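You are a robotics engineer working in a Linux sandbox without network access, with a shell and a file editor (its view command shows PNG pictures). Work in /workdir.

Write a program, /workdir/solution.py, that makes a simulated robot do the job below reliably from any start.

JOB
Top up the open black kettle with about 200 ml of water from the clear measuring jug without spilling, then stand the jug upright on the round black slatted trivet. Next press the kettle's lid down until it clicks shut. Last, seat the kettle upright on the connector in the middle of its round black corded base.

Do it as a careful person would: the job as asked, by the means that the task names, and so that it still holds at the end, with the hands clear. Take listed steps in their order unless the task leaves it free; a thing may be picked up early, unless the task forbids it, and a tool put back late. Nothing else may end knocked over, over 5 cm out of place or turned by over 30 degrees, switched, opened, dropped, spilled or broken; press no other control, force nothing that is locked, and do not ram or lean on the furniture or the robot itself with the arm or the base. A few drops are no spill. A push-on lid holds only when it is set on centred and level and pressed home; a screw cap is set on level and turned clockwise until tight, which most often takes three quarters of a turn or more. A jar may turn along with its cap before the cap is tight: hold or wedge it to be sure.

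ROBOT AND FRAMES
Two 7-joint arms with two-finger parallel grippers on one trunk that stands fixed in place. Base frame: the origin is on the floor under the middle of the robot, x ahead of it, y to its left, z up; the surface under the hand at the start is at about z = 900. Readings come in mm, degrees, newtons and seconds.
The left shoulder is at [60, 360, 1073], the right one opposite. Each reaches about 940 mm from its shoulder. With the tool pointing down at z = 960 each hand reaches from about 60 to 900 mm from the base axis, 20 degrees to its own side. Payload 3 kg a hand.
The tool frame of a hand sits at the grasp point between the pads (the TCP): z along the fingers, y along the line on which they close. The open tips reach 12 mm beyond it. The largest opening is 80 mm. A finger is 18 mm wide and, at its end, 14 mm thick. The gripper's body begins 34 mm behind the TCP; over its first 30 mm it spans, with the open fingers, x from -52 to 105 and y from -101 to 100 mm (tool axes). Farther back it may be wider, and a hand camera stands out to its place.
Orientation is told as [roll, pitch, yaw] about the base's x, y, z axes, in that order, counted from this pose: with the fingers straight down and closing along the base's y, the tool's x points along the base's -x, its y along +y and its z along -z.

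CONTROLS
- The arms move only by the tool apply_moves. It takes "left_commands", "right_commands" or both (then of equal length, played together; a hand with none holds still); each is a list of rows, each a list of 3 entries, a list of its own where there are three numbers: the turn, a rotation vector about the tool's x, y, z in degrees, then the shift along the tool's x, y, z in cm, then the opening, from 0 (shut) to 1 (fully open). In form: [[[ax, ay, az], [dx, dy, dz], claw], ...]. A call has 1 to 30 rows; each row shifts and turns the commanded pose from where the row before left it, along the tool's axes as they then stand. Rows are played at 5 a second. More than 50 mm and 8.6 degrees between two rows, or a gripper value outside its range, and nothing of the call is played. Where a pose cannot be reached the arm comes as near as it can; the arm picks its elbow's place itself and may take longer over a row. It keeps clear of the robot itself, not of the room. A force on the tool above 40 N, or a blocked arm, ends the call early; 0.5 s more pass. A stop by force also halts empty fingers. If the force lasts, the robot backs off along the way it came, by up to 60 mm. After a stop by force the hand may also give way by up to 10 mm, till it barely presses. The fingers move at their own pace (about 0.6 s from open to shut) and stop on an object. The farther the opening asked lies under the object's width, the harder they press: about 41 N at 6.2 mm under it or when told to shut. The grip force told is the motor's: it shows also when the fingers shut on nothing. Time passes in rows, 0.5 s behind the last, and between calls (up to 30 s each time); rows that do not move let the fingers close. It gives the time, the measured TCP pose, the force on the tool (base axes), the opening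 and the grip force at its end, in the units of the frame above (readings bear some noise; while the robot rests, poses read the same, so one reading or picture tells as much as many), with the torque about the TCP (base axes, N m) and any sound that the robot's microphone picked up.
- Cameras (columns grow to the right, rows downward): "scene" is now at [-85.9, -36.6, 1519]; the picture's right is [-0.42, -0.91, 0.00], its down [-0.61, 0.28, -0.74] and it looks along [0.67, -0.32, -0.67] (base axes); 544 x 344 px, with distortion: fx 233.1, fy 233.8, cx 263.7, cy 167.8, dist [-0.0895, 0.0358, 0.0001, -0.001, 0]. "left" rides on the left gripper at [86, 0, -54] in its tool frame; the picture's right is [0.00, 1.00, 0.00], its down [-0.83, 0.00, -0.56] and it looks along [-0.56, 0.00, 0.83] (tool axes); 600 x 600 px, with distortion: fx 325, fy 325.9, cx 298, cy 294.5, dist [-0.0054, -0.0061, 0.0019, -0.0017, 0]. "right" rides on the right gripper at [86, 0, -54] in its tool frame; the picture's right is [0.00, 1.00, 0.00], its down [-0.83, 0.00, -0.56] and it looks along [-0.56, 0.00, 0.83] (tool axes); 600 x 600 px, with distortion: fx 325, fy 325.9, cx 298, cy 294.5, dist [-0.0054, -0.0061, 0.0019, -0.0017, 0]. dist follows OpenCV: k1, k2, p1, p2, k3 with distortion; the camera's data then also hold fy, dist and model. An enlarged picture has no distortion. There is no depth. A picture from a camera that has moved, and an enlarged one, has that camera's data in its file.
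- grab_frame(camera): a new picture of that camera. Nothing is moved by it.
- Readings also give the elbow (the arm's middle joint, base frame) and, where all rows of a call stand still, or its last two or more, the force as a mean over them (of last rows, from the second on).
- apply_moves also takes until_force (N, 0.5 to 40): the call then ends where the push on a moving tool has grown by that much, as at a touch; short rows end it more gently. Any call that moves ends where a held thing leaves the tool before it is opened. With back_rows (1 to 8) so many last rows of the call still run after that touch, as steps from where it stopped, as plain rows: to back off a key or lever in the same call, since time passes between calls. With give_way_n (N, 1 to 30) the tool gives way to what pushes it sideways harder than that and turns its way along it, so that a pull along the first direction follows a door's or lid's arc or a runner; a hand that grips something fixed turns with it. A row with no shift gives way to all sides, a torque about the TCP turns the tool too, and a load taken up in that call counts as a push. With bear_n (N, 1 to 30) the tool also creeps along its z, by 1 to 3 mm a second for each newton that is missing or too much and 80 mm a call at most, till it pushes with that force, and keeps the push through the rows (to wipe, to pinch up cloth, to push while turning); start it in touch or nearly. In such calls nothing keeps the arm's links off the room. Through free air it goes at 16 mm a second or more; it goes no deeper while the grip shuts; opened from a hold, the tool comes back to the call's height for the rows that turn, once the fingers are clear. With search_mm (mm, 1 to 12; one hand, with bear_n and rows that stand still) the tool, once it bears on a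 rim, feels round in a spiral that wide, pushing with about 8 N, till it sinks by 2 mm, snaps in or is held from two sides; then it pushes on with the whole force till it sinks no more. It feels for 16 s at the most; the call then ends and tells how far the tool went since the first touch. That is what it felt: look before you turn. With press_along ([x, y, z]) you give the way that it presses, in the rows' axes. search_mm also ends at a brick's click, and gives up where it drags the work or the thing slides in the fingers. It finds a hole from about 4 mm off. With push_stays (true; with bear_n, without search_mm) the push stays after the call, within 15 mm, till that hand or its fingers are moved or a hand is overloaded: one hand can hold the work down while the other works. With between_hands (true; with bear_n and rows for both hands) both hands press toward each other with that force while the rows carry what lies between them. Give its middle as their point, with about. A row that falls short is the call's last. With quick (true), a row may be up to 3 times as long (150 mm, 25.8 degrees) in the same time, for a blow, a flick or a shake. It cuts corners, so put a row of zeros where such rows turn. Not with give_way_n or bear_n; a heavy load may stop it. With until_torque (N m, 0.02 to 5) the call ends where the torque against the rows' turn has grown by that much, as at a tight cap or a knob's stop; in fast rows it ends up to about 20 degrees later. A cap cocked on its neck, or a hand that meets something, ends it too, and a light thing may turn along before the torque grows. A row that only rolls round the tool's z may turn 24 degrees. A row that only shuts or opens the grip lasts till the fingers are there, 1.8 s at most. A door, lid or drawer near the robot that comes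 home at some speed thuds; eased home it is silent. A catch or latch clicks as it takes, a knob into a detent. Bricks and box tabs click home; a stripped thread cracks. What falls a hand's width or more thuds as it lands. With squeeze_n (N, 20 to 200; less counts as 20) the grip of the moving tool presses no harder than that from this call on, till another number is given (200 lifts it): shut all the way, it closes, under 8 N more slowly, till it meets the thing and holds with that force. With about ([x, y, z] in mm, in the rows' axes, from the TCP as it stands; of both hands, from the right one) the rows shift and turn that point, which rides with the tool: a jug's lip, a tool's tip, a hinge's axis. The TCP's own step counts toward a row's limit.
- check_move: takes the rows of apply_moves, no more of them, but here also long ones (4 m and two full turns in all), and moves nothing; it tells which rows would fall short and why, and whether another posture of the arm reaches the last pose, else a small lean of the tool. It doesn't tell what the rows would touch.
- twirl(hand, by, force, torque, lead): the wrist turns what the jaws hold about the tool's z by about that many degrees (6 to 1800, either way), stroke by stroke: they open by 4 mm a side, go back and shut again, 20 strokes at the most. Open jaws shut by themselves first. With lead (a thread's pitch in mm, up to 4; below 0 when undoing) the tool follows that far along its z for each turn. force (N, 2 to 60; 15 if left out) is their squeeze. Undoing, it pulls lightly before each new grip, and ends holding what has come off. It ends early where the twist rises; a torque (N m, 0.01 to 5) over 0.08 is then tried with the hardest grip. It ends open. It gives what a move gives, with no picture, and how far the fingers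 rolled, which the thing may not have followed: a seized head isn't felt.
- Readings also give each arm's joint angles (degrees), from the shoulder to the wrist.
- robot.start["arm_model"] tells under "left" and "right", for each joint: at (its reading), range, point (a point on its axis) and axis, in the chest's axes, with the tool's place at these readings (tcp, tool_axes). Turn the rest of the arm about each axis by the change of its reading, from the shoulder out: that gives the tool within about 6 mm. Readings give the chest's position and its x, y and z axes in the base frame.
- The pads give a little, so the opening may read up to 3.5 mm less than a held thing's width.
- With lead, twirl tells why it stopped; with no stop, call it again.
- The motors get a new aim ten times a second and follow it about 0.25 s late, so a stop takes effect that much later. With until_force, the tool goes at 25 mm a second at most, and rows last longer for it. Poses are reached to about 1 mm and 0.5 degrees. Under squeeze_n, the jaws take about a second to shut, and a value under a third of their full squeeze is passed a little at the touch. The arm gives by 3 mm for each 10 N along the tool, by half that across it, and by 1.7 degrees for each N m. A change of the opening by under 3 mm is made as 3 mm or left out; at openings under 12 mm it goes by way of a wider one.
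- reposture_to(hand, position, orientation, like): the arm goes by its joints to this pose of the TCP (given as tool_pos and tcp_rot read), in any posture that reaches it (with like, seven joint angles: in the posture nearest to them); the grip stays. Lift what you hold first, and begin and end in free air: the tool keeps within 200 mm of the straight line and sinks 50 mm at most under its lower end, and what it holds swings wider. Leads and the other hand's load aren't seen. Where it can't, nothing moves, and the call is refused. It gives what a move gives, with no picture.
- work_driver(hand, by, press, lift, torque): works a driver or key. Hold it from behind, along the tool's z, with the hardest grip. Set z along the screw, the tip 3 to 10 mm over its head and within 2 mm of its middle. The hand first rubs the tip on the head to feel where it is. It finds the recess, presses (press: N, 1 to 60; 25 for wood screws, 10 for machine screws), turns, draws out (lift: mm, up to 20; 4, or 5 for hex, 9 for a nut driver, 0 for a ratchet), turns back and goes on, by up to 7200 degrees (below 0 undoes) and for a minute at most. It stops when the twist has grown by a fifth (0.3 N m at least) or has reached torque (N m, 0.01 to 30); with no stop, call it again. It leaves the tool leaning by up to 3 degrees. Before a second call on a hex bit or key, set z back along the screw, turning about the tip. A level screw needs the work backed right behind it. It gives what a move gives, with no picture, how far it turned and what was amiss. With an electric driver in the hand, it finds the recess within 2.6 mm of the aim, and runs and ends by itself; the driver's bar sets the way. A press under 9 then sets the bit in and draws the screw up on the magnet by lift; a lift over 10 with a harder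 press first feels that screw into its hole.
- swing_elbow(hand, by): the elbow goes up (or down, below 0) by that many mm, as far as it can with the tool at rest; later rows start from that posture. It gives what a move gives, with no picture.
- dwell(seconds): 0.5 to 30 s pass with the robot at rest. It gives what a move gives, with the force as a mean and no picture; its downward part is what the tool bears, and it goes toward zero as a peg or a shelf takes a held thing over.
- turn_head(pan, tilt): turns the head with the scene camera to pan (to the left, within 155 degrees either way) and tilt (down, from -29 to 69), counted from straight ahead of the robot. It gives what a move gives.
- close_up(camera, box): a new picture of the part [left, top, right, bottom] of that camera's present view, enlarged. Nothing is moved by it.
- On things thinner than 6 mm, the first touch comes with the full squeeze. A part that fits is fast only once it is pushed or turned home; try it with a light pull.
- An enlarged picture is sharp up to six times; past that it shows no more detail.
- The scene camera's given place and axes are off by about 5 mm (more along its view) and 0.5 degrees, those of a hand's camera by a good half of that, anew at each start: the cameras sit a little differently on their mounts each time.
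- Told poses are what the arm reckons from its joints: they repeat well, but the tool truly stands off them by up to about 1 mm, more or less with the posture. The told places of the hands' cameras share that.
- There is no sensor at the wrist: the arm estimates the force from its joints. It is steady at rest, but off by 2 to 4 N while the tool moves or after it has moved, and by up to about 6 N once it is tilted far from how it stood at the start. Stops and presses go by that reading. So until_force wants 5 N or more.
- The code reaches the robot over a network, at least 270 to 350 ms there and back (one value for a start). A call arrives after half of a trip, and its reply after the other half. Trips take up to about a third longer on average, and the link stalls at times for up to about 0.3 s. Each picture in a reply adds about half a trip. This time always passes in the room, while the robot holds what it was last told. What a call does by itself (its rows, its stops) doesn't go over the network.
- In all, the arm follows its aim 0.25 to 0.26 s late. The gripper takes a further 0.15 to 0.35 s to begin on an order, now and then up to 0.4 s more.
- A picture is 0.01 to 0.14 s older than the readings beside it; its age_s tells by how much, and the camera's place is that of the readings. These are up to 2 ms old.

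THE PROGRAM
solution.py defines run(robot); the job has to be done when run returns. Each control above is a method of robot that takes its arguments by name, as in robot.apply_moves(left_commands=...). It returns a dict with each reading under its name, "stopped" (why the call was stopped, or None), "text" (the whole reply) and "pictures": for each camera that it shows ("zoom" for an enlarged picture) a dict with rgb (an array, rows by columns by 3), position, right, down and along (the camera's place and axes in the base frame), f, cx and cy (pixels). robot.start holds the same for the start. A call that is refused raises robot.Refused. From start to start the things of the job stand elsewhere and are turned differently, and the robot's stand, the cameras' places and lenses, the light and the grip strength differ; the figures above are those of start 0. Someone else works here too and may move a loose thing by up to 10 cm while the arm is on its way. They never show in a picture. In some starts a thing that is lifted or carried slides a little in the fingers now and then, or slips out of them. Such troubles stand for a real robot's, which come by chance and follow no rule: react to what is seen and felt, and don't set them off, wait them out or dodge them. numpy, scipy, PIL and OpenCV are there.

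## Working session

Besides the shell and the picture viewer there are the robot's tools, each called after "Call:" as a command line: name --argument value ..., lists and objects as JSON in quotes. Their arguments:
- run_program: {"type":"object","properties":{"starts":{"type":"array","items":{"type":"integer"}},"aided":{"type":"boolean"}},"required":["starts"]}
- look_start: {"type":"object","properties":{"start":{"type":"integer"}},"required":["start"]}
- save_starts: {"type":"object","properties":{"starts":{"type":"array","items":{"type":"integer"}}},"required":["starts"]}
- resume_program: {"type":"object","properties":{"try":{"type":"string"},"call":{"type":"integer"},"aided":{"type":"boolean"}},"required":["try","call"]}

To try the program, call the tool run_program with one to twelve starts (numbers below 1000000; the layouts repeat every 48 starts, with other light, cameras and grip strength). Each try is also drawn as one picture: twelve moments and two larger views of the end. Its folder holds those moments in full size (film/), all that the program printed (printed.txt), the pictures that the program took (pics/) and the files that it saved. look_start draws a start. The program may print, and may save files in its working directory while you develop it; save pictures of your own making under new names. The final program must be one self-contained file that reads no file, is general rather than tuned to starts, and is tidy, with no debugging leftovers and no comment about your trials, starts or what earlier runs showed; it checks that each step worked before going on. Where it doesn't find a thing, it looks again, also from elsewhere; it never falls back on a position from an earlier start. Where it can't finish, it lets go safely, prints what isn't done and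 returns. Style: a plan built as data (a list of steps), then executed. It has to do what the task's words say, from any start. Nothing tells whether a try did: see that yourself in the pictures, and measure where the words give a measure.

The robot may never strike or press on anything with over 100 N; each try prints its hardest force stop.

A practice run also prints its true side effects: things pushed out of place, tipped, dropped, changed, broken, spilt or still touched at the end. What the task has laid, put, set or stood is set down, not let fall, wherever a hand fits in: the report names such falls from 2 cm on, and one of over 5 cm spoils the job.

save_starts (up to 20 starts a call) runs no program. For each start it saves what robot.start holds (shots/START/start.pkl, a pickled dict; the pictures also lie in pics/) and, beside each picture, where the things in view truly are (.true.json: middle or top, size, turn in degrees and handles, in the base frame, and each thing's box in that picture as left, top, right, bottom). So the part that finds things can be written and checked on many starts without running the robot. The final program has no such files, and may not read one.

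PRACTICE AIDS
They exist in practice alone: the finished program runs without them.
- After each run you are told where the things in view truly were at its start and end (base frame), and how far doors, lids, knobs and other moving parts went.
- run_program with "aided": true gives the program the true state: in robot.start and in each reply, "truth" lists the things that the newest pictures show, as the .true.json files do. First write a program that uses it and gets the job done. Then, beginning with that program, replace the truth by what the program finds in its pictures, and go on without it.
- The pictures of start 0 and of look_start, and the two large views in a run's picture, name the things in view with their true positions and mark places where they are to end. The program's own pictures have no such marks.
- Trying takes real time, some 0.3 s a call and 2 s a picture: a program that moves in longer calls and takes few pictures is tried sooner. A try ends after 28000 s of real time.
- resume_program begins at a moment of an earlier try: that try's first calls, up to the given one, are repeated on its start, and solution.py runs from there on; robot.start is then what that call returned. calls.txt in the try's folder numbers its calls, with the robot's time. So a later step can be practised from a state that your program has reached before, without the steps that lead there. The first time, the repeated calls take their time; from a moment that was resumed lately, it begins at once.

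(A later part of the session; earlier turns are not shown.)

Call:
run_program --starts '[336,337,338,339,340,341,342,343,344,345,346,347]'

```text
start 336: the program ran to its end; ended at 376 s after 136 calls; force stops 0; side effects: none; picture: runs/050_start336/film.png
truly, at the start (base frame, mm): measuring jug middle [377.0, -452.0, 972.0], turned -107.0 degrees; kettle middle [372.0, 39.0, 998.0], turned -48.0 degrees; trivet top [768.0, -304.0, 918.0], turned -91.0 degrees; kettle lid middle [387.0, 24.0, 1156.0], turned to 81.8 degrees (shut 0.0, open 82.0); kettle base top [804.0, 193.0, 917.0], turned 18.0 degrees; tap spout middle [662.0, 540.0, 1172.0], turned to 0.0 degrees (shut 0.0, open 60.0)
truly, at the end (base frame, mm): measuring jug middle [756.0, -298.0, 990.0], turned 141.0 degrees; kettle middle [803.0, 158.0, 1014.0], turned -83.0 degrees; kettle lid middle [800.0, 186.0, 1115.0], turned to -0.0 degrees (shut 0.0, open 82.0); tap spout middle [662.0, 540.0, 1172.0], turned to 0.0 degrees (shut 0.0, open 60.0); slotted turner middle [383.0, -670.0, 916.0], turned 0.0 degrees; whisk middle [340.0, -750.0, 926.0], turned 0.0 degrees; left zone key middle [524.0, -640.0, 905.0], slid to -0.0 (shut 0.0, open 2.0); plus key middle [524.0, -575.0, 905.0], slid to -0.0 (shut 0.0, open 2.0); minus key middle [524.0, -535.0, 905.0], slid to -0.0 (shut 0.0, open 2.0); hob power key middle [524.0, -490.0, 905.0], slid to -0.0 (shut 0.0, open 2.0); right zone key middle [524.0, -750.0, 905.0], slid to -0.0 (shut 0.0, open 2.0)
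truly, parts that move: kettle lid turns from 0 (shut) to 82 (open) degrees: 81.8 at the start, -0 to 81.8 on the way, -0 at the end; tap spout turns from 0 (shut) to 60 (open) degrees: 0 at the start, 0 to 0 on the way, 0 at the end; hob power key slides from 0 (shut) to 2 (open) mm: -0 at the start, -0 to -0 on the way, -0 at the end; minus key slides from 0 (shut) to 2 (open) mm: -0 at the start, -0 to -0 on the way, -0 at the end; plus key slides from 0 (shut) to 2 (open) mm: -0 at the start, -0 to -0 on the way, -0 at the end; left zone key slides from 0 (shut) to 2 (open) mm: -0 at the start, -0 to -0 on the way, -0 at the end; right zone key slides from 0 (shut) to 2 (open) mm: -0 at the start, -0 to -0 on the way, -0 at the end; middle zone key slides from 0 (shut) to 2 (open) mm: -0 at the start, -0 to -0 on the way, -0 at the end
Poured about 194 ml.
Done.

start 337: the program ran to its end; ended at 340 s after 126 calls; force stops 0; side effects: none; picture: runs/050_start337/film.png
truly, at the start (base frame, mm): measuring jug middle [403.0, -275.0, 972.0], turned -38.0 degrees; kettle middle [468.0, 178.0, 998.0], turned -111.0 degrees; trivet top [730.0, -194.0, 918.0], turned -109.0 degrees; kettle lid middle [460.0, 157.0, 1156.0], turned to 81.8 degrees (shut 0.0, open 82.0); kettle base top [737.0, 219.0, 917.0], turned -59.0 degrees
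truly, at the end (base frame, mm): measuring jug middle [717.0, -188.0, 990.0], turned 153.0 degrees; kettle middle [705.0, 213.0, 1014.0], turned -167.0 degrees; kettle lid middle [732.0, 219.0, 1115.0], turned to -0.0 degrees (shut 0.0, open 82.0); tap spout middle [712.0, 640.0, 1172.0], turned to 0.0 degrees (shut 0.0, open 60.0); whisk middle [390.0, -650.0, 926.0], turned 0.0 degrees; slotted turner middle [433.0, -570.0, 916.0], turned 0.0 degrees; right zone key middle [574.0, -650.0, 905.0], slid to -0.0 (shut 0.0, open 2.0)
truly, parts that move: kettle lid turns from 0 (shut) to 82 (open) degrees: 81.8 at the start, -0 to 82 on the way, -0 at the end; kettle switch turns from 0 (shut) to 14 (open) degrees: 0 at the start, 0 to 0 on the way, 0 at the end; top drawer unit drawer slides from 0 (shut) to 635 (open) mm: 0 at the start, 0 to 0 on the way, 0 at the end; hob power key slides from 0 (shut) to 2 (open) mm: -0 at the start, -0 to -0 on the way, -0 at the end; minus key slides from 0 (shut) to 2 (open) mm: -0 at the start, -0 to -0 on the way, -0 at the end; plus key slides from 0 (shut) to 2 (open) mm: -0 at the start, -0 to -0 on the way, -0 at the end; left zone key slides from 0 (shut) to 2 (open) mm: -0 at the start, -0 to -0 on the way, -0 at the end; tap spout turns from 0 (shut) to 60 (open) degrees: 0 at the start, 0 to 0 on the way, 0 at the end
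Poured about 194 ml.
Done.

start 338: the program ran to its end; ended at 309 s after 114 calls; force stops 0; side effects: none; picture: runs/050_start338/film.png
truly, at the start (base frame, mm): measuring jug middle [425.0, -373.0, 972.0], turned 88.0 degrees; kettle middle [406.0, 174.0, 998.0], turned -146.0 degrees; trivet top [532.0, -110.0, 918.0], turned -74.0 degrees; kettle lid middle [388.0, 161.0, 1156.0], turned to 81.8 degrees (shut 0.0, open 82.0); kettle base top [887.0, 298.0, 917.0], turned -36.0 degrees; tap spout middle [662.0, 590.0, 1172.0], turned to 0.0 degrees (shut 0.0, open 60.0); hob power key middle [524.0, -440.0, 905.0], slid to -0.0 (shut 0.0, open 2.0); duck piece middle [714.0, -455.0, 924.0], turned -90.0 degrees; duck piece middle [684.0, -493.0, 924.0], turned -90.0 degrees
truly, at the end (base frame, mm): measuring jug middle [524.0, -97.0, 990.0], turned 119.0 degrees; kettle middle [859.0, 298.0, 1014.0], turned 177.0 degrees; kettle lid middle [887.0, 296.0, 1115.0], turned to -0.0 degrees (shut 0.0, open 82.0); tap spout middle [662.0, 590.0, 1172.0], turned to 0.0 degrees (shut 0.0, open 60.0); slotted turner middle [383.0, -620.0, 916.0], turned 0.0 degrees; whisk middle [340.0, -700.0, 926.0], turned 0.0 degrees; left zone key middle [524.0, -590.0, 905.0], slid to -0.0 (shut 0.0, open 2.0); right zone key middle [524.0, -700.0, 905.0], slid to -0.0 (shut 0.0, open 2.0); plus key middle [524.0, -525.0, 905.0], slid to -0.0 (shut 0.0, open 2.0); minus key middle [524.0, -485.0, 905.0], slid to -0.0 (shut 0.0, open 2.0)
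truly, parts that move: kettle lid turns from 0 (shut) to 82 (open) degrees: 81.8 at the start, -0 to 81.8 on the way, -0 at the end; tap spout turns from 0 (shut) to 60 (open) degrees: 0 at the start, 0 to 0 on the way, 0 at the end; hob power key slides from 0 (shut) to 2 (open) mm: -0 at the start, -0 to -0 on the way, -0 at the end; minus key slides from 0 (shut) to 2 (open) mm: -0 at the start, -0 to -0 on the way, -0 at the end; plus key slides from 0 (shut) to 2 (open) mm: -0 at the start, -0 to -0 on the way, -0 at the end; left zone key slides from 0 (shut) to 2 (open) mm: -0 at the start, -0 to -0 on the way, -0 at the end; top drawer unit drawer slides from 0 (shut) to 635 (open) mm: 0 at the start, 0 to 0 on the way, 0 at the end; kettle switch turns from 0 (shut) to 14 (open) degrees: 0 at the start, 0 to 0 on the way, 0 at the end
Poured about 201 ml.
Done.

start 339: the program ran to its end; ended at 396 s after 140 calls; force stops 0; side effects: none; picture: runs/050_start339/film.png
truly, at the start (base frame, mm): measuring jug middle [279.0, -183.0, 972.0], turned 171.0 degrees; kettle middle [428.0, 90.0, 998.0], turned 43.0 degrees; trivet top [657.0, -240.0, 918.0], turned 177.0 degrees; kettle lid middle [444.0, 105.0, 1156.0], turned to 81.8 degrees (shut 0.0, open 82.0); kettle base top [830.0, 255.0, 917.0], turned 140.0 degrees; tap spout middle [612.0, 590.0, 1172.0], turned to 0.0 degrees (shut 0.0, open 60.0)
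truly, at the end (base frame, mm): measuring jug middle [646.0, -231.0, 990.0], turned 137.0 degrees; kettle middle [810.0, 232.0, 1019.0], turned -148.0 degrees; kettle lid middle [839.0, 241.0, 1120.0], turned to -0.0 degrees (shut 0.0, open 82.0); tap spout middle [612.0, 590.0, 1172.0], turned to 0.0 degrees (shut 0.0, open 60.0); slotted turner middle [333.0, -620.0, 916.0], turned 0.0 degrees; whisk middle [290.0, -700.0, 926.0], turned 0.0 degrees; left zone key middle [474.0, -590.0, 905.0], slid to -0.0 (shut 0.0, open 2.0); right zone key middle [474.0, -700.0, 905.0], slid to -0.0 (shut 0.0, open 2.0); plus key middle [474.0, -525.0, 905.0], slid to -0.0 (shut 0.0, open 2.0); minus key middle [474.0, -485.0, 905.0], slid to -0.0 (shut 0.0, open 2.0); hob power key middle [474.0, -440.0, 905.0], slid to -0.0 (shut 0.0, open 2.0)
truly, parts that move: kettle lid turns from 0 (shut) to 82 (open) degrees: 81.8 at the start, -0 to 81.8 on the way, -0 at the end; tap spout turns from 0 (shut) to 60 (open) degrees: 0 at the start, 0 to 0 on the way, 0 at the end; kettle switch turns from 0 (shut) to 14 (open) degrees: 0 at the start, 0 to 0 on the way, 0 at the end; top drawer unit drawer slides from 0 (shut) to 635 (open) mm: 0 at the start, 0 to 0 on the way, 0 at the end; hob power key slides from 0 (shut) to 2 (open) mm: -0 at the start, -0 to -0 on the way, -0 at the end; minus key slides from 0 (shut) to 2 (open) mm: -0 at the start, -0 to -0 on the way, -0 at the end; left zone key slides from 0 (shut) to 2 (open) mm: -0 at the start, -0 to -0 on the way, -0 at the end; right zone key slides from 0 (shut) to 2 (open) mm: -0 at the start, -0 to -0 on the way, -0 at the end
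Poured about 202 ml.
Trouble while trying to seat the kettle on its base: the kettle stands on the middle of its base, but does not sink onto the connector.
Not done: seat the kettle on its base.

start 340: the program ran to its end; ended at 424 s after 144 calls; force stops 1, the hardest at 40 N; side effects: kettle tipped; spilled 13 ml or g; kettle base was pushed out of place; kettle is still touched; something was spilt; picture: runs/050_start340/film.png
truly, at the start (base frame, mm): measuring jug middle [371.0, -346.0, 972.0], turned -176.0 degrees; kettle middle [460.0, 153.0, 998.0], turned 69.0 degrees; trivet top [611.0, -226.0, 918.0], turned 112.0 degrees; kettle lid middle [467.0, 174.0, 1156.0], turned to 81.8 degrees (shut 0.0, open 82.0); kettle base top [755.0, 236.0, 917.0], turned -106.0 degrees; tap spout middle [712.0, 590.0, 1172.0], turned to 0.0 degrees (shut 0.0, open 60.0)
truly, at the end (base frame, mm): measuring jug middle [603.0, -235.0, 990.0], turned -131.0 degrees; kettle middle [240.0, 273.0, 977.0], turned -76.0 degrees; kettle lid middle [147.0, 252.0, 1020.0], turned to -0.0 degrees (shut 0.0, open 82.0); kettle base top [882.0, 245.0, 917.0], turned -105.0 degrees
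truly, parts that move: kettle lid turns from 0 (shut) to 82 (open) degrees: 81.8 at the start, -0 to 81.8 on the way, -0 at the end; tap spout turns from 0 (shut) to 60 (open) degrees: 0 at the start, 0 to 0 on the way, 0 at the end; left zone key slides from 0 (shut) to 2 (open) mm: -0 at the start, -0 to -0 on the way, -0 at the end; hob power key slides from 0 (shut) to 2 (open) mm: -0 at the start, -0 to -0 on the way, -0 at the end; minus key slides from 0 (shut) to 2 (open) mm: -0 at the start, -0 to -0 on the way, -0 at the end; plus key slides from 0 (shut) to 2 (open) mm: -0 at the start, -0 to -0 on the way, -0 at the end; top drawer unit drawer slides from 0 (shut) to 635 (open) mm: 0 at the start, 0 to 0 on the way, 0 at the end; right zone key slides from 0 (shut) to 2 (open) mm: -0 at the start, -0 to -0 on the way, -0 at the end
Poured about 203 ml.
Trouble while trying to seat the kettle on its base: the left hand was stopped: stopped in row 6 (left hand): the force on the tool passed its limit at 40 N (the readings are from after the stop); the commanded pose is now the measured one.
Trouble while trying to seat the kettle on its base: the kettle is not in the hand.
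Trouble while trying to seat the kettle on its base: not found: kettle.
Trouble while trying to seat the kettle on its base: the left arm was stopped: stopped (left hand): the arm was blocked (upper arm on something outside); the commanded pose is now the measured one.
Trouble while trying to seat the kettle on its base: the left arm was stopped: stopped (left hand): the arm was blocked (upper arm on something outside); the commanded pose is now the measured one.
Trouble while trying to take the hands clear: the left arm was stopped: stopped (left hand): the arm was blocked (upper arm on something outside); the commanded pose is now the measured one.
Trouble while trying to take the hands clear: the left arm was stopped: stopped (left hand): the arm was blocked (upper arm on something outside); the commanded pose is now the measured one.
Not done: seat the kettle on its base; take the hands clear.

start 341: the program ran to its end; ended at 423 s after 149 calls; force stops 0; side effects: none; picture: runs/050_start341/film.png
truly, at the start (base frame, mm): measuring jug middle [402.0, -338.0, 972.0], turned -21.0 degrees; kettle middle [500.0, 138.0, 998.0], turned -63.0 degrees; trivet top [703.0, -244.0, 918.0], turned 86.0 degrees; kettle lid middle [511.0, 119.0, 1156.0], turned to 81.8 degrees (shut 0.0, open 82.0); kettle base top [939.0, 284.0, 917.0], turned 93.0 degrees; tap spout middle [712.0, 590.0, 1172.0], turned to 0.0 degrees (shut 0.0, open 60.0)
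truly, at the end (base frame, mm): measuring jug middle [686.0, -247.0, 990.0], turned 176.0 degrees; kettle middle [924.0, 262.0, 1018.0], turned -141.0 degrees; kettle lid middle [948.0, 271.0, 1120.0], turned to -0.0 degrees (shut 0.0, open 82.0); tap spout middle [712.0, 590.0, 1172.0], turned to 0.0 degrees (shut 0.0, open 60.0); slotted turner middle [433.0, -620.0, 916.0], turned 0.0 degrees; whisk middle [390.0, -700.0, 926.0], turned 0.0 degrees; left zone key middle [574.0, -590.0, 905.0], slid to -0.0 (shut 0.0, open 2.0)
truly, parts that move: kettle lid turns from 0 (shut) to 82 (open) degrees: 81.8 at the start, -0 to 81.9 on the way, -0 at the end; tap spout turns from 0 (shut) to 60 (open) degrees: 0 at the start, 0 to 0 on the way, 0 at the end; kettle switch turns from 0 (shut) to 14 (open) degrees: 0 at the start, 0 to 0 on the way, 0 at the end; top drawer unit drawer slides from 0 (shut) to 635 (open) mm: 0 at the start, 0 to 0 on the way, 0 at the end; tap lever turns from 0 (shut) to 40 (open) degrees: 0 at the start, 0 to 0 on the way, 0 at the end; second drawer unit drawer slides from 0 (shut) to 635 (open) mm: 0 at the start, 0 to 0 on the way, 0 at the end; hob power key slides from 0 (shut) to 2 (open) mm: -0 at the start, -0 to -0 on the way, -0 at the end; minus key slides from 0 (shut) to 2 (open) mm: -0 at the start, -0 to -0 on the way, -0 at the end
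Poured about 202 ml.
Trouble while trying to seat the kettle on its base: the kettle stands on the middle of its base, but does not sink onto the connector.
Not done: seat the kettle on its base.

start 342: the program ran to its end; ended at 234 s after 106 calls; force stops 0; side effects: jug tipped; spilled 266 ml or g; jug is still touched; something was spilt; picture: runs/050_start342/film.png
truly, at the start (base frame, mm): measuring jug middle [284.0, -273.0, 972.0], turned 106.0 degrees; kettle middle [286.0, 219.0, 998.0], turned 122.0 degrees; trivet top [550.0, -141.0, 918.0], turned -77.0 degrees; kettle lid middle [274.0, 237.0, 1156.0], turned to 82.0 degrees (shut 0.0, open 82.0); kettle base top [684.0, 274.0, 917.0], turned 5.0 degrees; tap spout middle [612.0, 640.0, 1172.0], turned to 0.0 degrees (shut 0.0, open 60.0); duck piece middle [664.0, -405.0, 924.0], turned -90.0 degrees; duck piece middle [634.0, -443.0, 924.0], turned -90.0 degrees; duck piece middle [695.0, -395.0, 925.0], turned -90.0 degrees; duck piece middle [656.0, -441.0, 920.0], turned -90.0 degrees; duck piece middle [671.0, -432.0, 920.0], turned -90.0 degrees; hob power key middle [474.0, -390.0, 905.0], slid to -0.0 (shut 0.0, open 2.0); duck piece middle [651.0, -504.0, 919.0], turned -90.0 degrees; minus key middle [474.0, -435.0, 905.0], slid to -0.0 (shut 0.0, open 2.0); duck piece middle [689.0, -475.0, 919.0], turned -90.0 degrees; duck piece middle [630.0, -533.0, 921.0], turned -90.0 degrees
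truly, at the end (base frame, mm): measuring jug middle [57.0, -176.0, 812.0], turned 58.0 degrees; kettle middle [286.0, 219.0, 998.0], turned 122.0 degrees; trivet top [550.0, -141.0, 918.0], turned -77.0 degrees; kettle lid middle [274.0, 237.0, 1156.0], turned to 82.0 degrees (shut 0.0, open 82.0); kettle base top [684.0, 274.0, 917.0], turned 5.0 degrees; tap spout middle [612.0, 640.0, 1172.0], turned to 0.0 degrees (shut 0.0, open 60.0); slotted turner middle [333.0, -570.0, 916.0], turned 0.0 degrees; whisk middle [290.0, -650.0, 926.0], turned 0.0 degrees; right zone key middle [474.0, -650.0, 905.0], slid to -0.0 (shut 0.0, open 2.0); left zone key middle [474.0, -540.0, 905.0], slid to -0.0 (shut 0.0, open 2.0); plus key middle [474.0, -475.0, 905.0], slid to -0.0 (shut 0.0, open 2.0)
truly, parts that move: kettle lid turns from 0 (shut) to 82 (open) degrees: 82 at the start, 82 to 82 on the way, 82 at the end; tap spout turns from 0 (shut) to 60 (open) degrees: 0 at the start, 0 to 0 on the way, 0 at the end; hob power key slides from 0 (shut) to 2 (open) mm: -0 at the start, -0 to -0 on the way, -0 at the end; minus key slides from 0 (shut) to 2 (open) mm: -0 at the start, -0 to -0 on the way, -0 at the end; kettle switch turns from 0 (shut) to 14 (open) degrees: 0 at the start, 0 to 0 on the way, 0 at the end; top drawer unit drawer slides from 0 (shut) to 635 (open) mm: 0 at the start, 0 to 0 on the way, 0 at the end; tap lever turns from 0 (shut) to 40 (open) degrees: 0 at the start, 0 to 0 on the way, 0 at the end; second drawer unit drawer slides from 0 (shut) to 635 (open) mm: 0 at the start, 0 to 0 on the way, 0 at the end
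Trouble while trying to pour 200 ml from the jug into the kettle: the right hand was stopped: stopped in row 6 (right hand): the held thing left the tool; the commanded pose is now the measured one.
Trouble while trying to pour 200 ml from the jug into the kettle: the jug is not where it was.
Trouble while trying to pour 200 ml from the jug into the kettle: it is out of reach.
Trouble while trying to pour 200 ml from the jug into the kettle: the jug is not where it was.
Trouble while trying to pour 200 ml from the jug into the kettle: the jug is not where it was.
Not done: pour 200 ml from the jug into the kettle; stand the jug on the trivet; press the kettle's lid shut; seat the kettle on its base.

start 343: the program ran to its end; ended at 81 s after 29 calls; force stops 0; side effects: none; picture: runs/050_start343/film.png
truly, at the start (base frame, mm): measuring jug middle [391.0, -209.0, 972.0], turned 122.0 degrees; kettle middle [450.0, 172.0, 998.0], turned 161.0 degrees; trivet top [673.0, -143.0, 918.0], turned 13.0 degrees; kettle lid middle [430.0, 179.0, 1156.0], turned to 81.8 degrees (shut 0.0, open 82.0); kettle base top [766.0, 294.0, 917.0], turned 18.0 degrees
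truly, at the end (base frame, mm): measuring jug middle [391.0, -209.0, 972.0], turned 122.0 degrees; kettle middle [410.0, 108.0, 998.0], turned 116.0 degrees; trivet top [673.0, -143.0, 918.0], turned 13.0 degrees; kettle lid middle [400.0, 127.0, 1156.0], turned to 81.8 degrees (shut 0.0, open 82.0); kettle base top [766.0, 294.0, 917.0], turned 18.0 degrees; kettle switch middle [486.0, 172.0, 922.0], turned to 0.0 degrees (shut 0.0, open 14.0); tap spout middle [712.0, 640.0, 1172.0], turned to 0.0 degrees (shut 0.0, open 60.0); kettle base middle [766.0, 294.0, 911.0], turned -32.0 degrees; top drawer unit drawer middle [590.0, -50.0, 777.0], slid to 0.0 (shut 0.0, open 635.0); kettle base cord middle [886.0, 430.0, 979.0]; tap lever middle [790.0, 580.0, 972.0], turned to 0.0 degrees (shut 0.0, open 40.0); trivet middle [673.0, -143.0, 909.0], turned 13.0 degrees
truly, parts that move: kettle lid turns from 0 (shut) to 82 (open) degrees: 81.8 at the start, 81.8 to 81.9 on the way, 81.8 at the end; hob power key slides from 0 (shut) to 2 (open) mm: -0 at the start, -0 to -0 on the way, -0 at the end; minus key slides from 0 (shut) to 2 (open) mm: -0 at the start, -0 to -0 on the way, -0 at the end; plus key slides from 0 (shut) to 2 (open) mm: -0 at the start, -0 to -0 on the way, -0 at the end; top drawer unit drawer slides from 0 (shut) to 635 (open) mm: 0 at the start, 0 to 0 on the way, 0 at the end; kettle switch turns from 0 (shut) to 14 (open) degrees: 0 at the start, 0 to 0 on the way, 0 at the end; tap spout turns from 0 (shut) to 60 (open) degrees: 0 at the start, 0 to 0 on the way, 0 at the end; tap lever turns from 0 (shut) to 40 (open) degrees: 0 at the start, 0 to 0 on the way, 0 at the end
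Trouble while trying to pour 200 ml from the jug into the kettle: the right hand fell short.
Trouble while trying to pour 200 ml from the jug into the kettle: the right hand was stopped: stopped in row 3 (left hand): the arm was blocked (arm near the other arm); the commanded pose is now the measured one.
Trouble while trying to pour 200 ml from the jug into the kettle: the right hand fell short.
Trouble while trying to pour 200 ml from the jug into the kettle: the right hand fell short.
Trouble while trying to pour 200 ml from the jug into the kettle: the right hand fell short.
Trouble while trying to take the hands clear: the right hand fell short.
Trouble while trying to take the hands clear: the right hand fell short.
Not done: pour 200 ml from the jug into the kettle; stand the jug on the trivet; press the kettle's lid shut; seat the kettle on its base; take the hands clear.

start 344: the program ran to its end; ended at 329 s after 121 calls; force stops 0; side effects: none; picture: runs/050_start344/film.png
truly, at the start (base frame, mm): measuring jug middle [403.0, -456.0, 972.0], turned -108.0 degrees; kettle middle [462.0, 95.0, 998.0], turned -5.0 degrees; trivet top [493.0, -216.0, 918.0], turned 67.0 degrees; kettle lid middle [484.0, 94.0, 1156.0], turned to 81.8 degrees (shut 0.0, open 82.0); kettle base top [729.0, 237.0, 917.0], turned 8.0 degrees
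truly, at the end (base frame, mm): measuring jug middle [490.0, -230.0, 990.0], turned -101.0 degrees; kettle middle [702.0, 223.0, 1014.0], turned -158.0 degrees; kettle lid middle [728.0, 233.0, 1115.0], turned to -0.0 degrees (shut 0.0, open 82.0); tap spout middle [662.0, 590.0, 1172.0], turned to 0.0 degrees (shut 0.0, open 60.0); slotted turner middle [383.0, -620.0, 916.0], turned 0.0 degrees; whisk middle [340.0, -700.0, 926.0], turned 0.0 degrees; left zone key middle [524.0, -590.0, 905.0], slid to -0.0 (shut 0.0, open 2.0); right zone key middle [524.0, -700.0, 905.0], slid to -0.0 (shut 0.0, open 2.0); plus key middle [524.0, -525.0, 905.0], slid to -0.0 (shut 0.0, open 2.0); minus key middle [524.0, -485.0, 905.0], slid to -0.0 (shut 0.0, open 2.0)
truly, parts that move: kettle lid turns from 0 (shut) to 82 (open) degrees: 81.8 at the start, -0 to 82 on the way, -0 at the end; kettle switch turns from 0 (shut) to 14 (open) degrees: 0 at the start, 0 to 0 on the way, 0 at the end; top drawer unit drawer slides from 0 (shut) to 635 (open) mm: 0 at the start, 0 to 0 on the way, 0 at the end; tap lever turns from 0 (shut) to 40 (open) degrees: 0 at the start, 0 to 0 on the way, 0 at the end; tap spout turns from 0 (shut) to 60 (open) degrees: 0 at the start, 0 to 0 on the way, 0 at the end; hob power key slides from 0 (shut) to 2 (open) mm: -0 at the start, -0 to -0 on the way, -0 at the end; minus key slides from 0 (shut) to 2 (open) mm: -0 at the start, -0 to -0 on the way, -0 at the end; plus key slides from 0 (shut) to 2 (open) mm: -0 at the start, -0 to -0 on the way, -0 at the end
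Poured about 194 ml.
Done.

start 345: the program ran to its end; ended at 397 s after 139 calls; force stops 0; side effects: none; picture: runs/050_start345/film.png
truly, at the start (base frame, mm): measuring jug middle [346.0, -298.0, 972.0], turned -114.0 degrees; kettle middle [480.0, 35.0, 998.0], turned -87.0 degrees; trivet top [550.0, -262.0, 918.0], turned 88.0 degrees; kettle lid middle [481.0, 13.0, 1156.0], turned to 81.8 degrees (shut 0.0, open 82.0); kettle base top [771.0, 175.0, 917.0], turned 37.0 degrees
truly, at the end (base frame, mm): measuring jug middle [560.0, -252.0, 990.0], turned 43.0 degrees; kettle middle [763.0, 148.0, 1014.0], turned -108.0 degrees; kettle lid middle [772.0, 175.0, 1115.0], turned to -0.0 degrees (shut 0.0, open 82.0); tap spout middle [662.0, 590.0, 1172.0], turned to 0.0 degrees (shut 0.0, open 60.0); slotted turner middle [383.0, -620.0, 916.0], turned 0.0 degrees; whisk middle [340.0, -700.0, 926.0], turned 0.0 degrees; left zone key middle [524.0, -590.0, 905.0], slid to -0.0 (shut 0.0, open 2.0); right zone key middle [524.0, -700.0, 905.0], slid to -0.0 (shut 0.0, open 2.0); plus key middle [524.0, -525.0, 905.0], slid to -0.0 (shut 0.0, open 2.0); minus key middle [524.0, -485.0, 905.0], slid to -0.0 (shut 0.0, open 2.0)
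truly, parts that move: kettle lid turns from 0 (shut) to 82 (open) degrees: 81.8 at the start, -0 to 81.8 on the way, -0 at the end; left zone key slides from 0 (shut) to 2 (open) mm: -0 at the start, -0 to -0 on the way, -0 at the end; right zone key slides from 0 (shut) to 2 (open) mm: -0 at the start, -0 to -0 on the way, -0 at the end; plus key slides from 0 (shut) to 2 (open) mm: -0 at the start, -0 to -0 on the way, -0 at the end; minus key slides from 0 (shut) to 2 (open) mm: -0 at the start, -0 to -0 on the way, -0 at the end; kettle switch turns from 0 (shut) to 14 (open) degrees: 0 at the start, 0 to 0 on the way, 0 at the end; hob power key slides from 0 (shut) to 2 (open) mm: -0 at the start, -0 to -0 on the way, -0 at the end; top drawer unit drawer slides from 0 (shut) to 635 (open) mm: 0 at the start, 0 to 0 on the way, 0 at the end
Poured about 199 ml.
Done.

start 346: the program ran to its end; ended at 422 s after 161 calls; force stops 0; side effects: none; picture: runs/050_start346/film.png
truly, at the start (base frame, mm): measuring jug middle [370.0, -204.0, 972.0], turned 70.0 degrees; kettle middle [447.0, 61.0, 998.0], turned -41.0 degrees; trivet top [630.0, -208.0, 918.0], turned 111.0 degrees; kettle lid middle [464.0, 48.0, 1156.0], turned to 81.8 degrees (shut 0.0, open 82.0); kettle base top [931.0, 264.0, 917.0], turned -25.0 degrees
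truly, at the end (base frame, mm): measuring jug middle [632.0, -223.0, 990.0], turned -81.0 degrees; kettle middle [913.0, 242.0, 1014.0], turned -136.0 degrees; kettle lid middle [934.0, 261.0, 1115.0], turned to -0.0 degrees (shut 0.0, open 82.0); tap spout middle [712.0, 590.0, 1172.0], turned to 0.0 degrees (shut 0.0, open 60.0); slotted turner middle [433.0, -620.0, 916.0], turned 0.0 degrees; whisk middle [390.0, -700.0, 926.0], turned 0.0 degrees; left zone key middle [574.0, -590.0, 905.0], slid to -0.0 (shut 0.0, open 2.0)
truly, parts that move: kettle lid turns from 0 (shut) to 82 (open) degrees: 81.8 at the start, -0 to 82 on the way, -0 at the end; kettle switch turns from 0 (shut) to 14 (open) degrees: 0 at the start, 0 to 0 on the way, 0 at the end; tap spout turns from 0 (shut) to 60 (open) degrees: 0 at the start, 0 to 0 on the way, 0 at the end; top drawer unit drawer slides from 0 (shut) to 635 (open) mm: 0 at the start, 0 to 0 on the way, 0 at the end; left zone key slides from 0 (shut) to 2 (open) mm: -0 at the start, -0 to -0 on the way, -0 at the end; minus key slides from 0 (shut) to 2 (open) mm: -0 at the start, -0 to -0 on the way, -0 at the end; hob power key slides from 0 (shut) to 2 (open) mm: -0 at the start, -0 to -0 on the way, -0 at the end; plus key slides from 0 (shut) to 2 (open) mm: -0 at the start, -0 to -0 on the way, -0 at the end
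Poured about 187 ml.
Done.

start 347: the program ran to its end; ended at 317 s after 119 calls; force stops 0; side effects: none; picture: runs/050_start347/film.png
truly, at the start (base frame, mm): measuring jug middle [316.0, -422.0, 972.0], turned 45.0 degrees; kettle middle [464.0, 122.0, 998.0], turned -67.0 degrees; trivet top [740.0, -243.0, 918.0], turned 74.0 degrees; kettle lid middle [473.0, 102.0, 1156.0], turned to 81.8 degrees (shut 0.0, open 82.0); kettle base top [826.0, 226.0, 917.0], turned 47.0 degrees; tap spout middle [662.0, 590.0, 1172.0], turned to 0.0 degrees (shut 0.0, open 60.0)
truly, at the end (base frame, mm): measuring jug middle [733.0, -229.0, 990.0], turned 113.0 degrees; kettle middle [823.0, 195.0, 1014.0], turned -101.0 degrees; kettle lid middle [829.0, 223.0, 1115.0], turned to -0.0 degrees (shut 0.0, open 82.0); tap spout middle [662.0, 590.0, 1172.0], turned to 0.0 degrees (shut 0.0, open 60.0); slotted turner middle [383.0, -620.0, 916.0], turned 0.0 degrees; whisk middle [340.0, -700.0, 926.0], turned 0.0 degrees; left zone key middle [524.0, -590.0, 905.0], slid to -0.0 (shut 0.0, open 2.0); right zone key middle [524.0, -700.0, 905.0], slid to -0.0 (shut 0.0, open 2.0); plus key middle [524.0, -525.0, 905.0], slid to -0.0 (shut 0.0, open 2.0); minus key middle [524.0, -485.0, 905.0], slid to -0.0 (shut 0.0, open 2.0)
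truly, parts that move: kettle lid turns from 0 (shut) to 82 (open) degrees: 81.8 at the start, -0 to 81.8 on the way, -0 at the end; tap spout turns from 0 (shut) to 60 (open) degrees: 0 at the start, 0 to 0 on the way, 0 at the end; hob power key slides from 0 (shut) to 2 (open) mm: -0 at the start, -0 to -0 on the way, -0 at the end; minus key slides from 0 (shut) to 2 (open) mm: -0 at the start, -0 to -0 on the way, -0 at the end; plus key slides from 0 (shut) to 2 (open) mm: -0 at the start, -0 to -0 on the way, -0 at the end; kettle switch turns from 0 (shut) to 14 (open) degrees: 0 at the start, 0 to 0 on the way, 0 at the end; top drawer unit drawer slides from 0 (shut) to 635 (open) mm: 0 at the start, 0 to 0 on the way, 0 at the end; left zone key slides from 0 (shut) to 2 (open) mm: -0 at the start, -0 to -0 on the way, -0 at the end
Poured about 200 ml.
Done.
```

View /workdir/runs/050_start340/film.png

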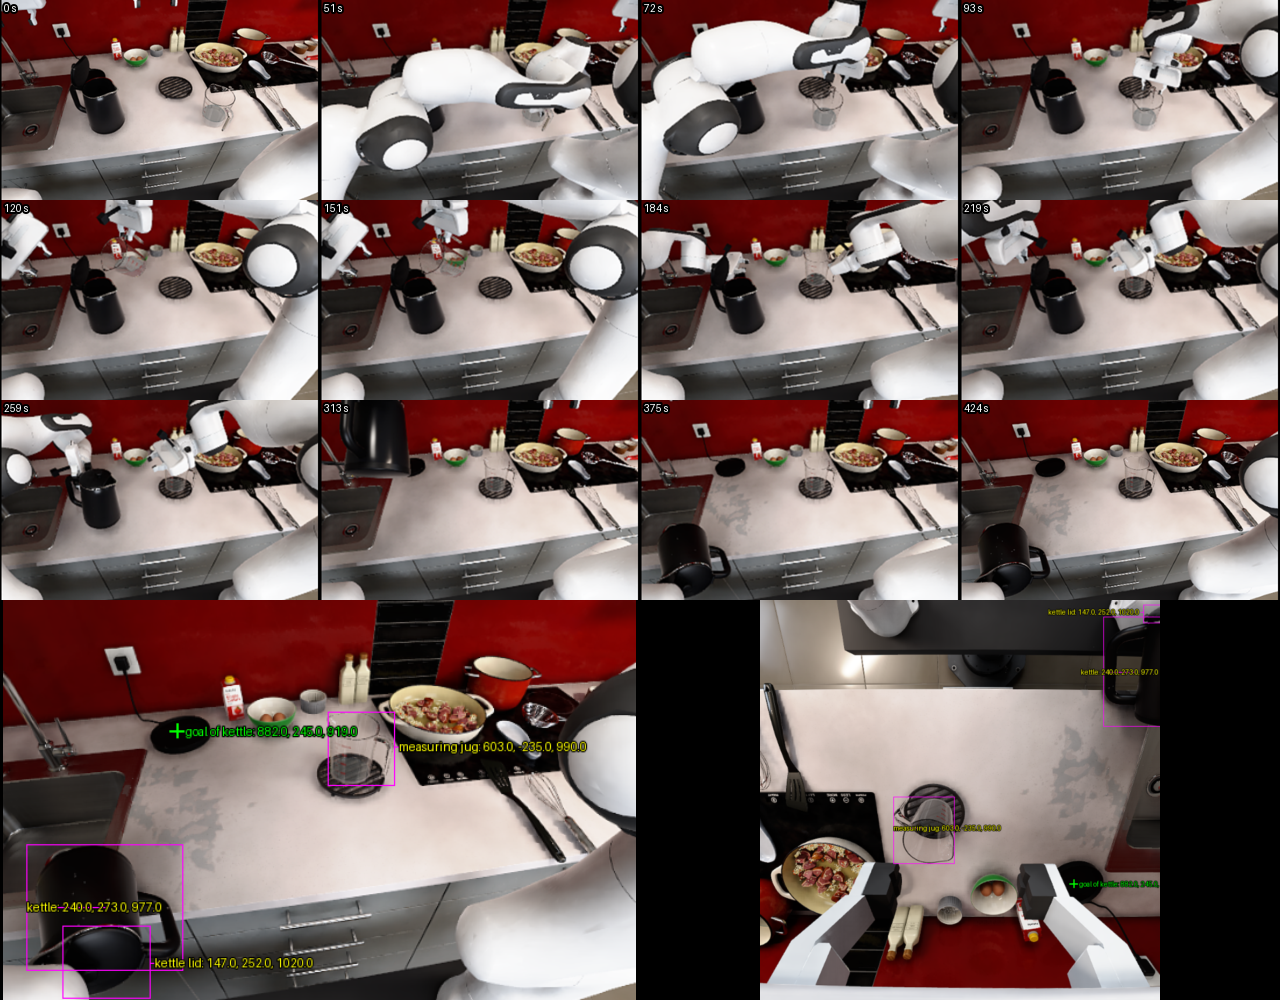

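```bash
cd /workdir; ls runs/050_start340; sed -n '95,144p' runs/050_start340/calls.txt | tr '\n' ';'; echo; ls runs/050_start340/pics/*.png | xargs -n1 basename | tr '\n' ' '; echo; cat runs/050_start343/calls.txt | tr '\n' ';'; ls runs/050_start343/pics/*.png | xargs -n1 basename | tr '\n' ' '; echo; head -40 runs/050_start342/calls.txt | tr '\n' ';';  ls runs/050_start342/pics/*.png | xargs -n1 basename | tr '\n' ' '
```

```text
calls.txt
film
film.png
pics
printed.txt
solution.py
95 258.9 s apply_moves;96 259.2 s grab_frame;97 259.7 s grab_frame;98 263.6 s reposture_to;99 263.9 s grab_frame;100 271.0 s apply_moves;101 277.8 s apply_moves;102 278.1 s grab_frame;103 280.9 s reposture_to;104 281.2 s grab_frame;105 283.9 s apply_moves;106 284.2 s grab_frame;107 287.1 s reposture_to;108 287.4 s grab_frame;109 289.6 s apply_moves;110 296.4 s apply_moves;111 298.4 s apply_moves;112 300.2 s apply_moves;113 302.2 s reposture_to;114 304.1 s reposture_to;115 307.5 s reposture_to;116 308.6 s reposture_to;117 310.6 s reposture_to;118 312.5 s reposture_to;119 312.9 s grab_frame;120 313.3 s grab_frame;121 332.3 s reposture_to;122 333.8 s reposture_to;123 334.1 s grab_frame;124 334.6 s grab_frame;125 356.2 s reposture_to;126 356.5 s grab_frame;127 357.0 s grab_frame;128 373.5 s reposture_to;129 375.0 s reposture_to;130 375.4 s grab_frame;131 375.8 s grab_frame;132 392.1 s reposture_to;133 393.4 s reposture_to;134 395.0 s reposture_to;135 396.5 s reposture_to;136 398.4 s reposture_to;137 400.2 s reposture_to;138 401.6 s reposture_to;139 403.4 s reposture_to;140 404.7 s reposture_to;141 405.0 s grab_frame;142 405.5 s grab_frame;143 422.5 s reposture_to;144 423.8 s reposture_to;
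000_left.png 000_right.png 000_scene.png 003_right.png 004_left.png 013_left.png 027_right.png 036_right.png 041_right.png 044_left.png 048_left.png 049_right.png 052_right.png 054_right.png 058_right.png 062_right.png 071_right.png 075_left.png 079_left.png 080_right.png 082_right.png 088_right.png 095_right.png 096_left.png 108_left.png 114_left.png 115_right.png 120_left.png 121_right.png 123_right.png 127_right.png 129_right.png 131_right.png 133_right.png 146_right.png 147_left.png 151_right.png 152_left.png 155_right.png 156_left.png 160_right.png 161_left.png 172_right.png 173_left.png 
1 2.2 s reposture_to;2 3.8 s reposture_to;3 4.1 s grab_frame;4 5.0 s grab_frame;5 37.5 s apply_moves;6 41.7 s reposture_to;7 43.7 s reposture_to;8 45.7 s reposture_to;9 47.3 s reposture_to;10 48.6 s reposture_to;11 50.8 s reposture_to;12 51.1 s grab_frame;13 51.6 s grab_frame;14 56.6 s apply_moves;15 58.2 s apply_moves;16 60.2 s apply_moves;17 65.2 s apply_moves;18 66.5 s apply_moves;19 69.2 s apply_moves;20 70.8 s apply_moves;21 71.8 s apply_moves;22 73.1 s apply_moves;23 74.0 s apply_moves;24 75.3 s apply_moves;25 76.3 s apply_moves;26 77.5 s apply_moves;27 78.6 s apply_moves;28 79.8 s apply_moves;29 80.9 s apply_moves;000_left.png 000_right.png 000_scene.png 003_right.png 004_left.png 015_right.png 016_left.png 
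1 2.0 s reposture_to;2 3.6 s reposture_to;3 5.6 s reposture_to;4 5.8 s grab_frame;5 6.8 s grab_frame;6 31.8 s reposture_to;7 34.2 s reposture_to;8 34.5 s grab_frame;9 35.0 s grab_frame;10 40.9 s apply_moves;11 45.1 s reposture_to;12 47.0 s reposture_to;13 48.0 s reposture_to;14 50.2 s reposture_to;15 50.5 s grab_frame;16 53.7 s apply_moves;17 55.5 s apply_moves;18 58.3 s apply_moves;19 58.6 s grab_frame;20 63.4 s reposture_to;21 63.7 s grab_frame;22 66.4 s apply_moves;23 68.2 s apply_moves;24 70.0 s apply_moves;25 71.8 s reposture_to;26 73.5 s reposture_to;27 75.8 s reposture_to;28 76.0 s grab_frame;29 76.5 s grab_frame;30 82.7 s reposture_to;31 84.2 s reposture_to;32 84.5 s grab_frame;33 85.0 s grab_frame;34 90.6 s reposture_to;35 91.6 s reposture_to;36 94.2 s reposture_to;37 94.5 s grab_frame;38 94.9 s grab_frame;39 100.3 s reposture_to;40 102.0 s reposture_to;000_left.png 000_right.png 000_scene.png 005_right.png 006_left.png 010_right.png 011_left.png 019_right.png 024_right.png 027_left.png 036_right.png 037_left.png 041_right.png 042_left.png 047_right.png 048_left.png 053_right.png 054_left.png 063_right.png 068_right.png 069_left.png 073_right.png 074_left.png 077_right.png 078_left.png 083_right.png 084_left.png 089_right.png 090_left.png 094_right.png 095_left.png 099_right.png 100_left.png 105_right.png 109_right.png 110_left.png 114_right.png 115_left.png 118_right.png 119_left.png 124_right.png 
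```

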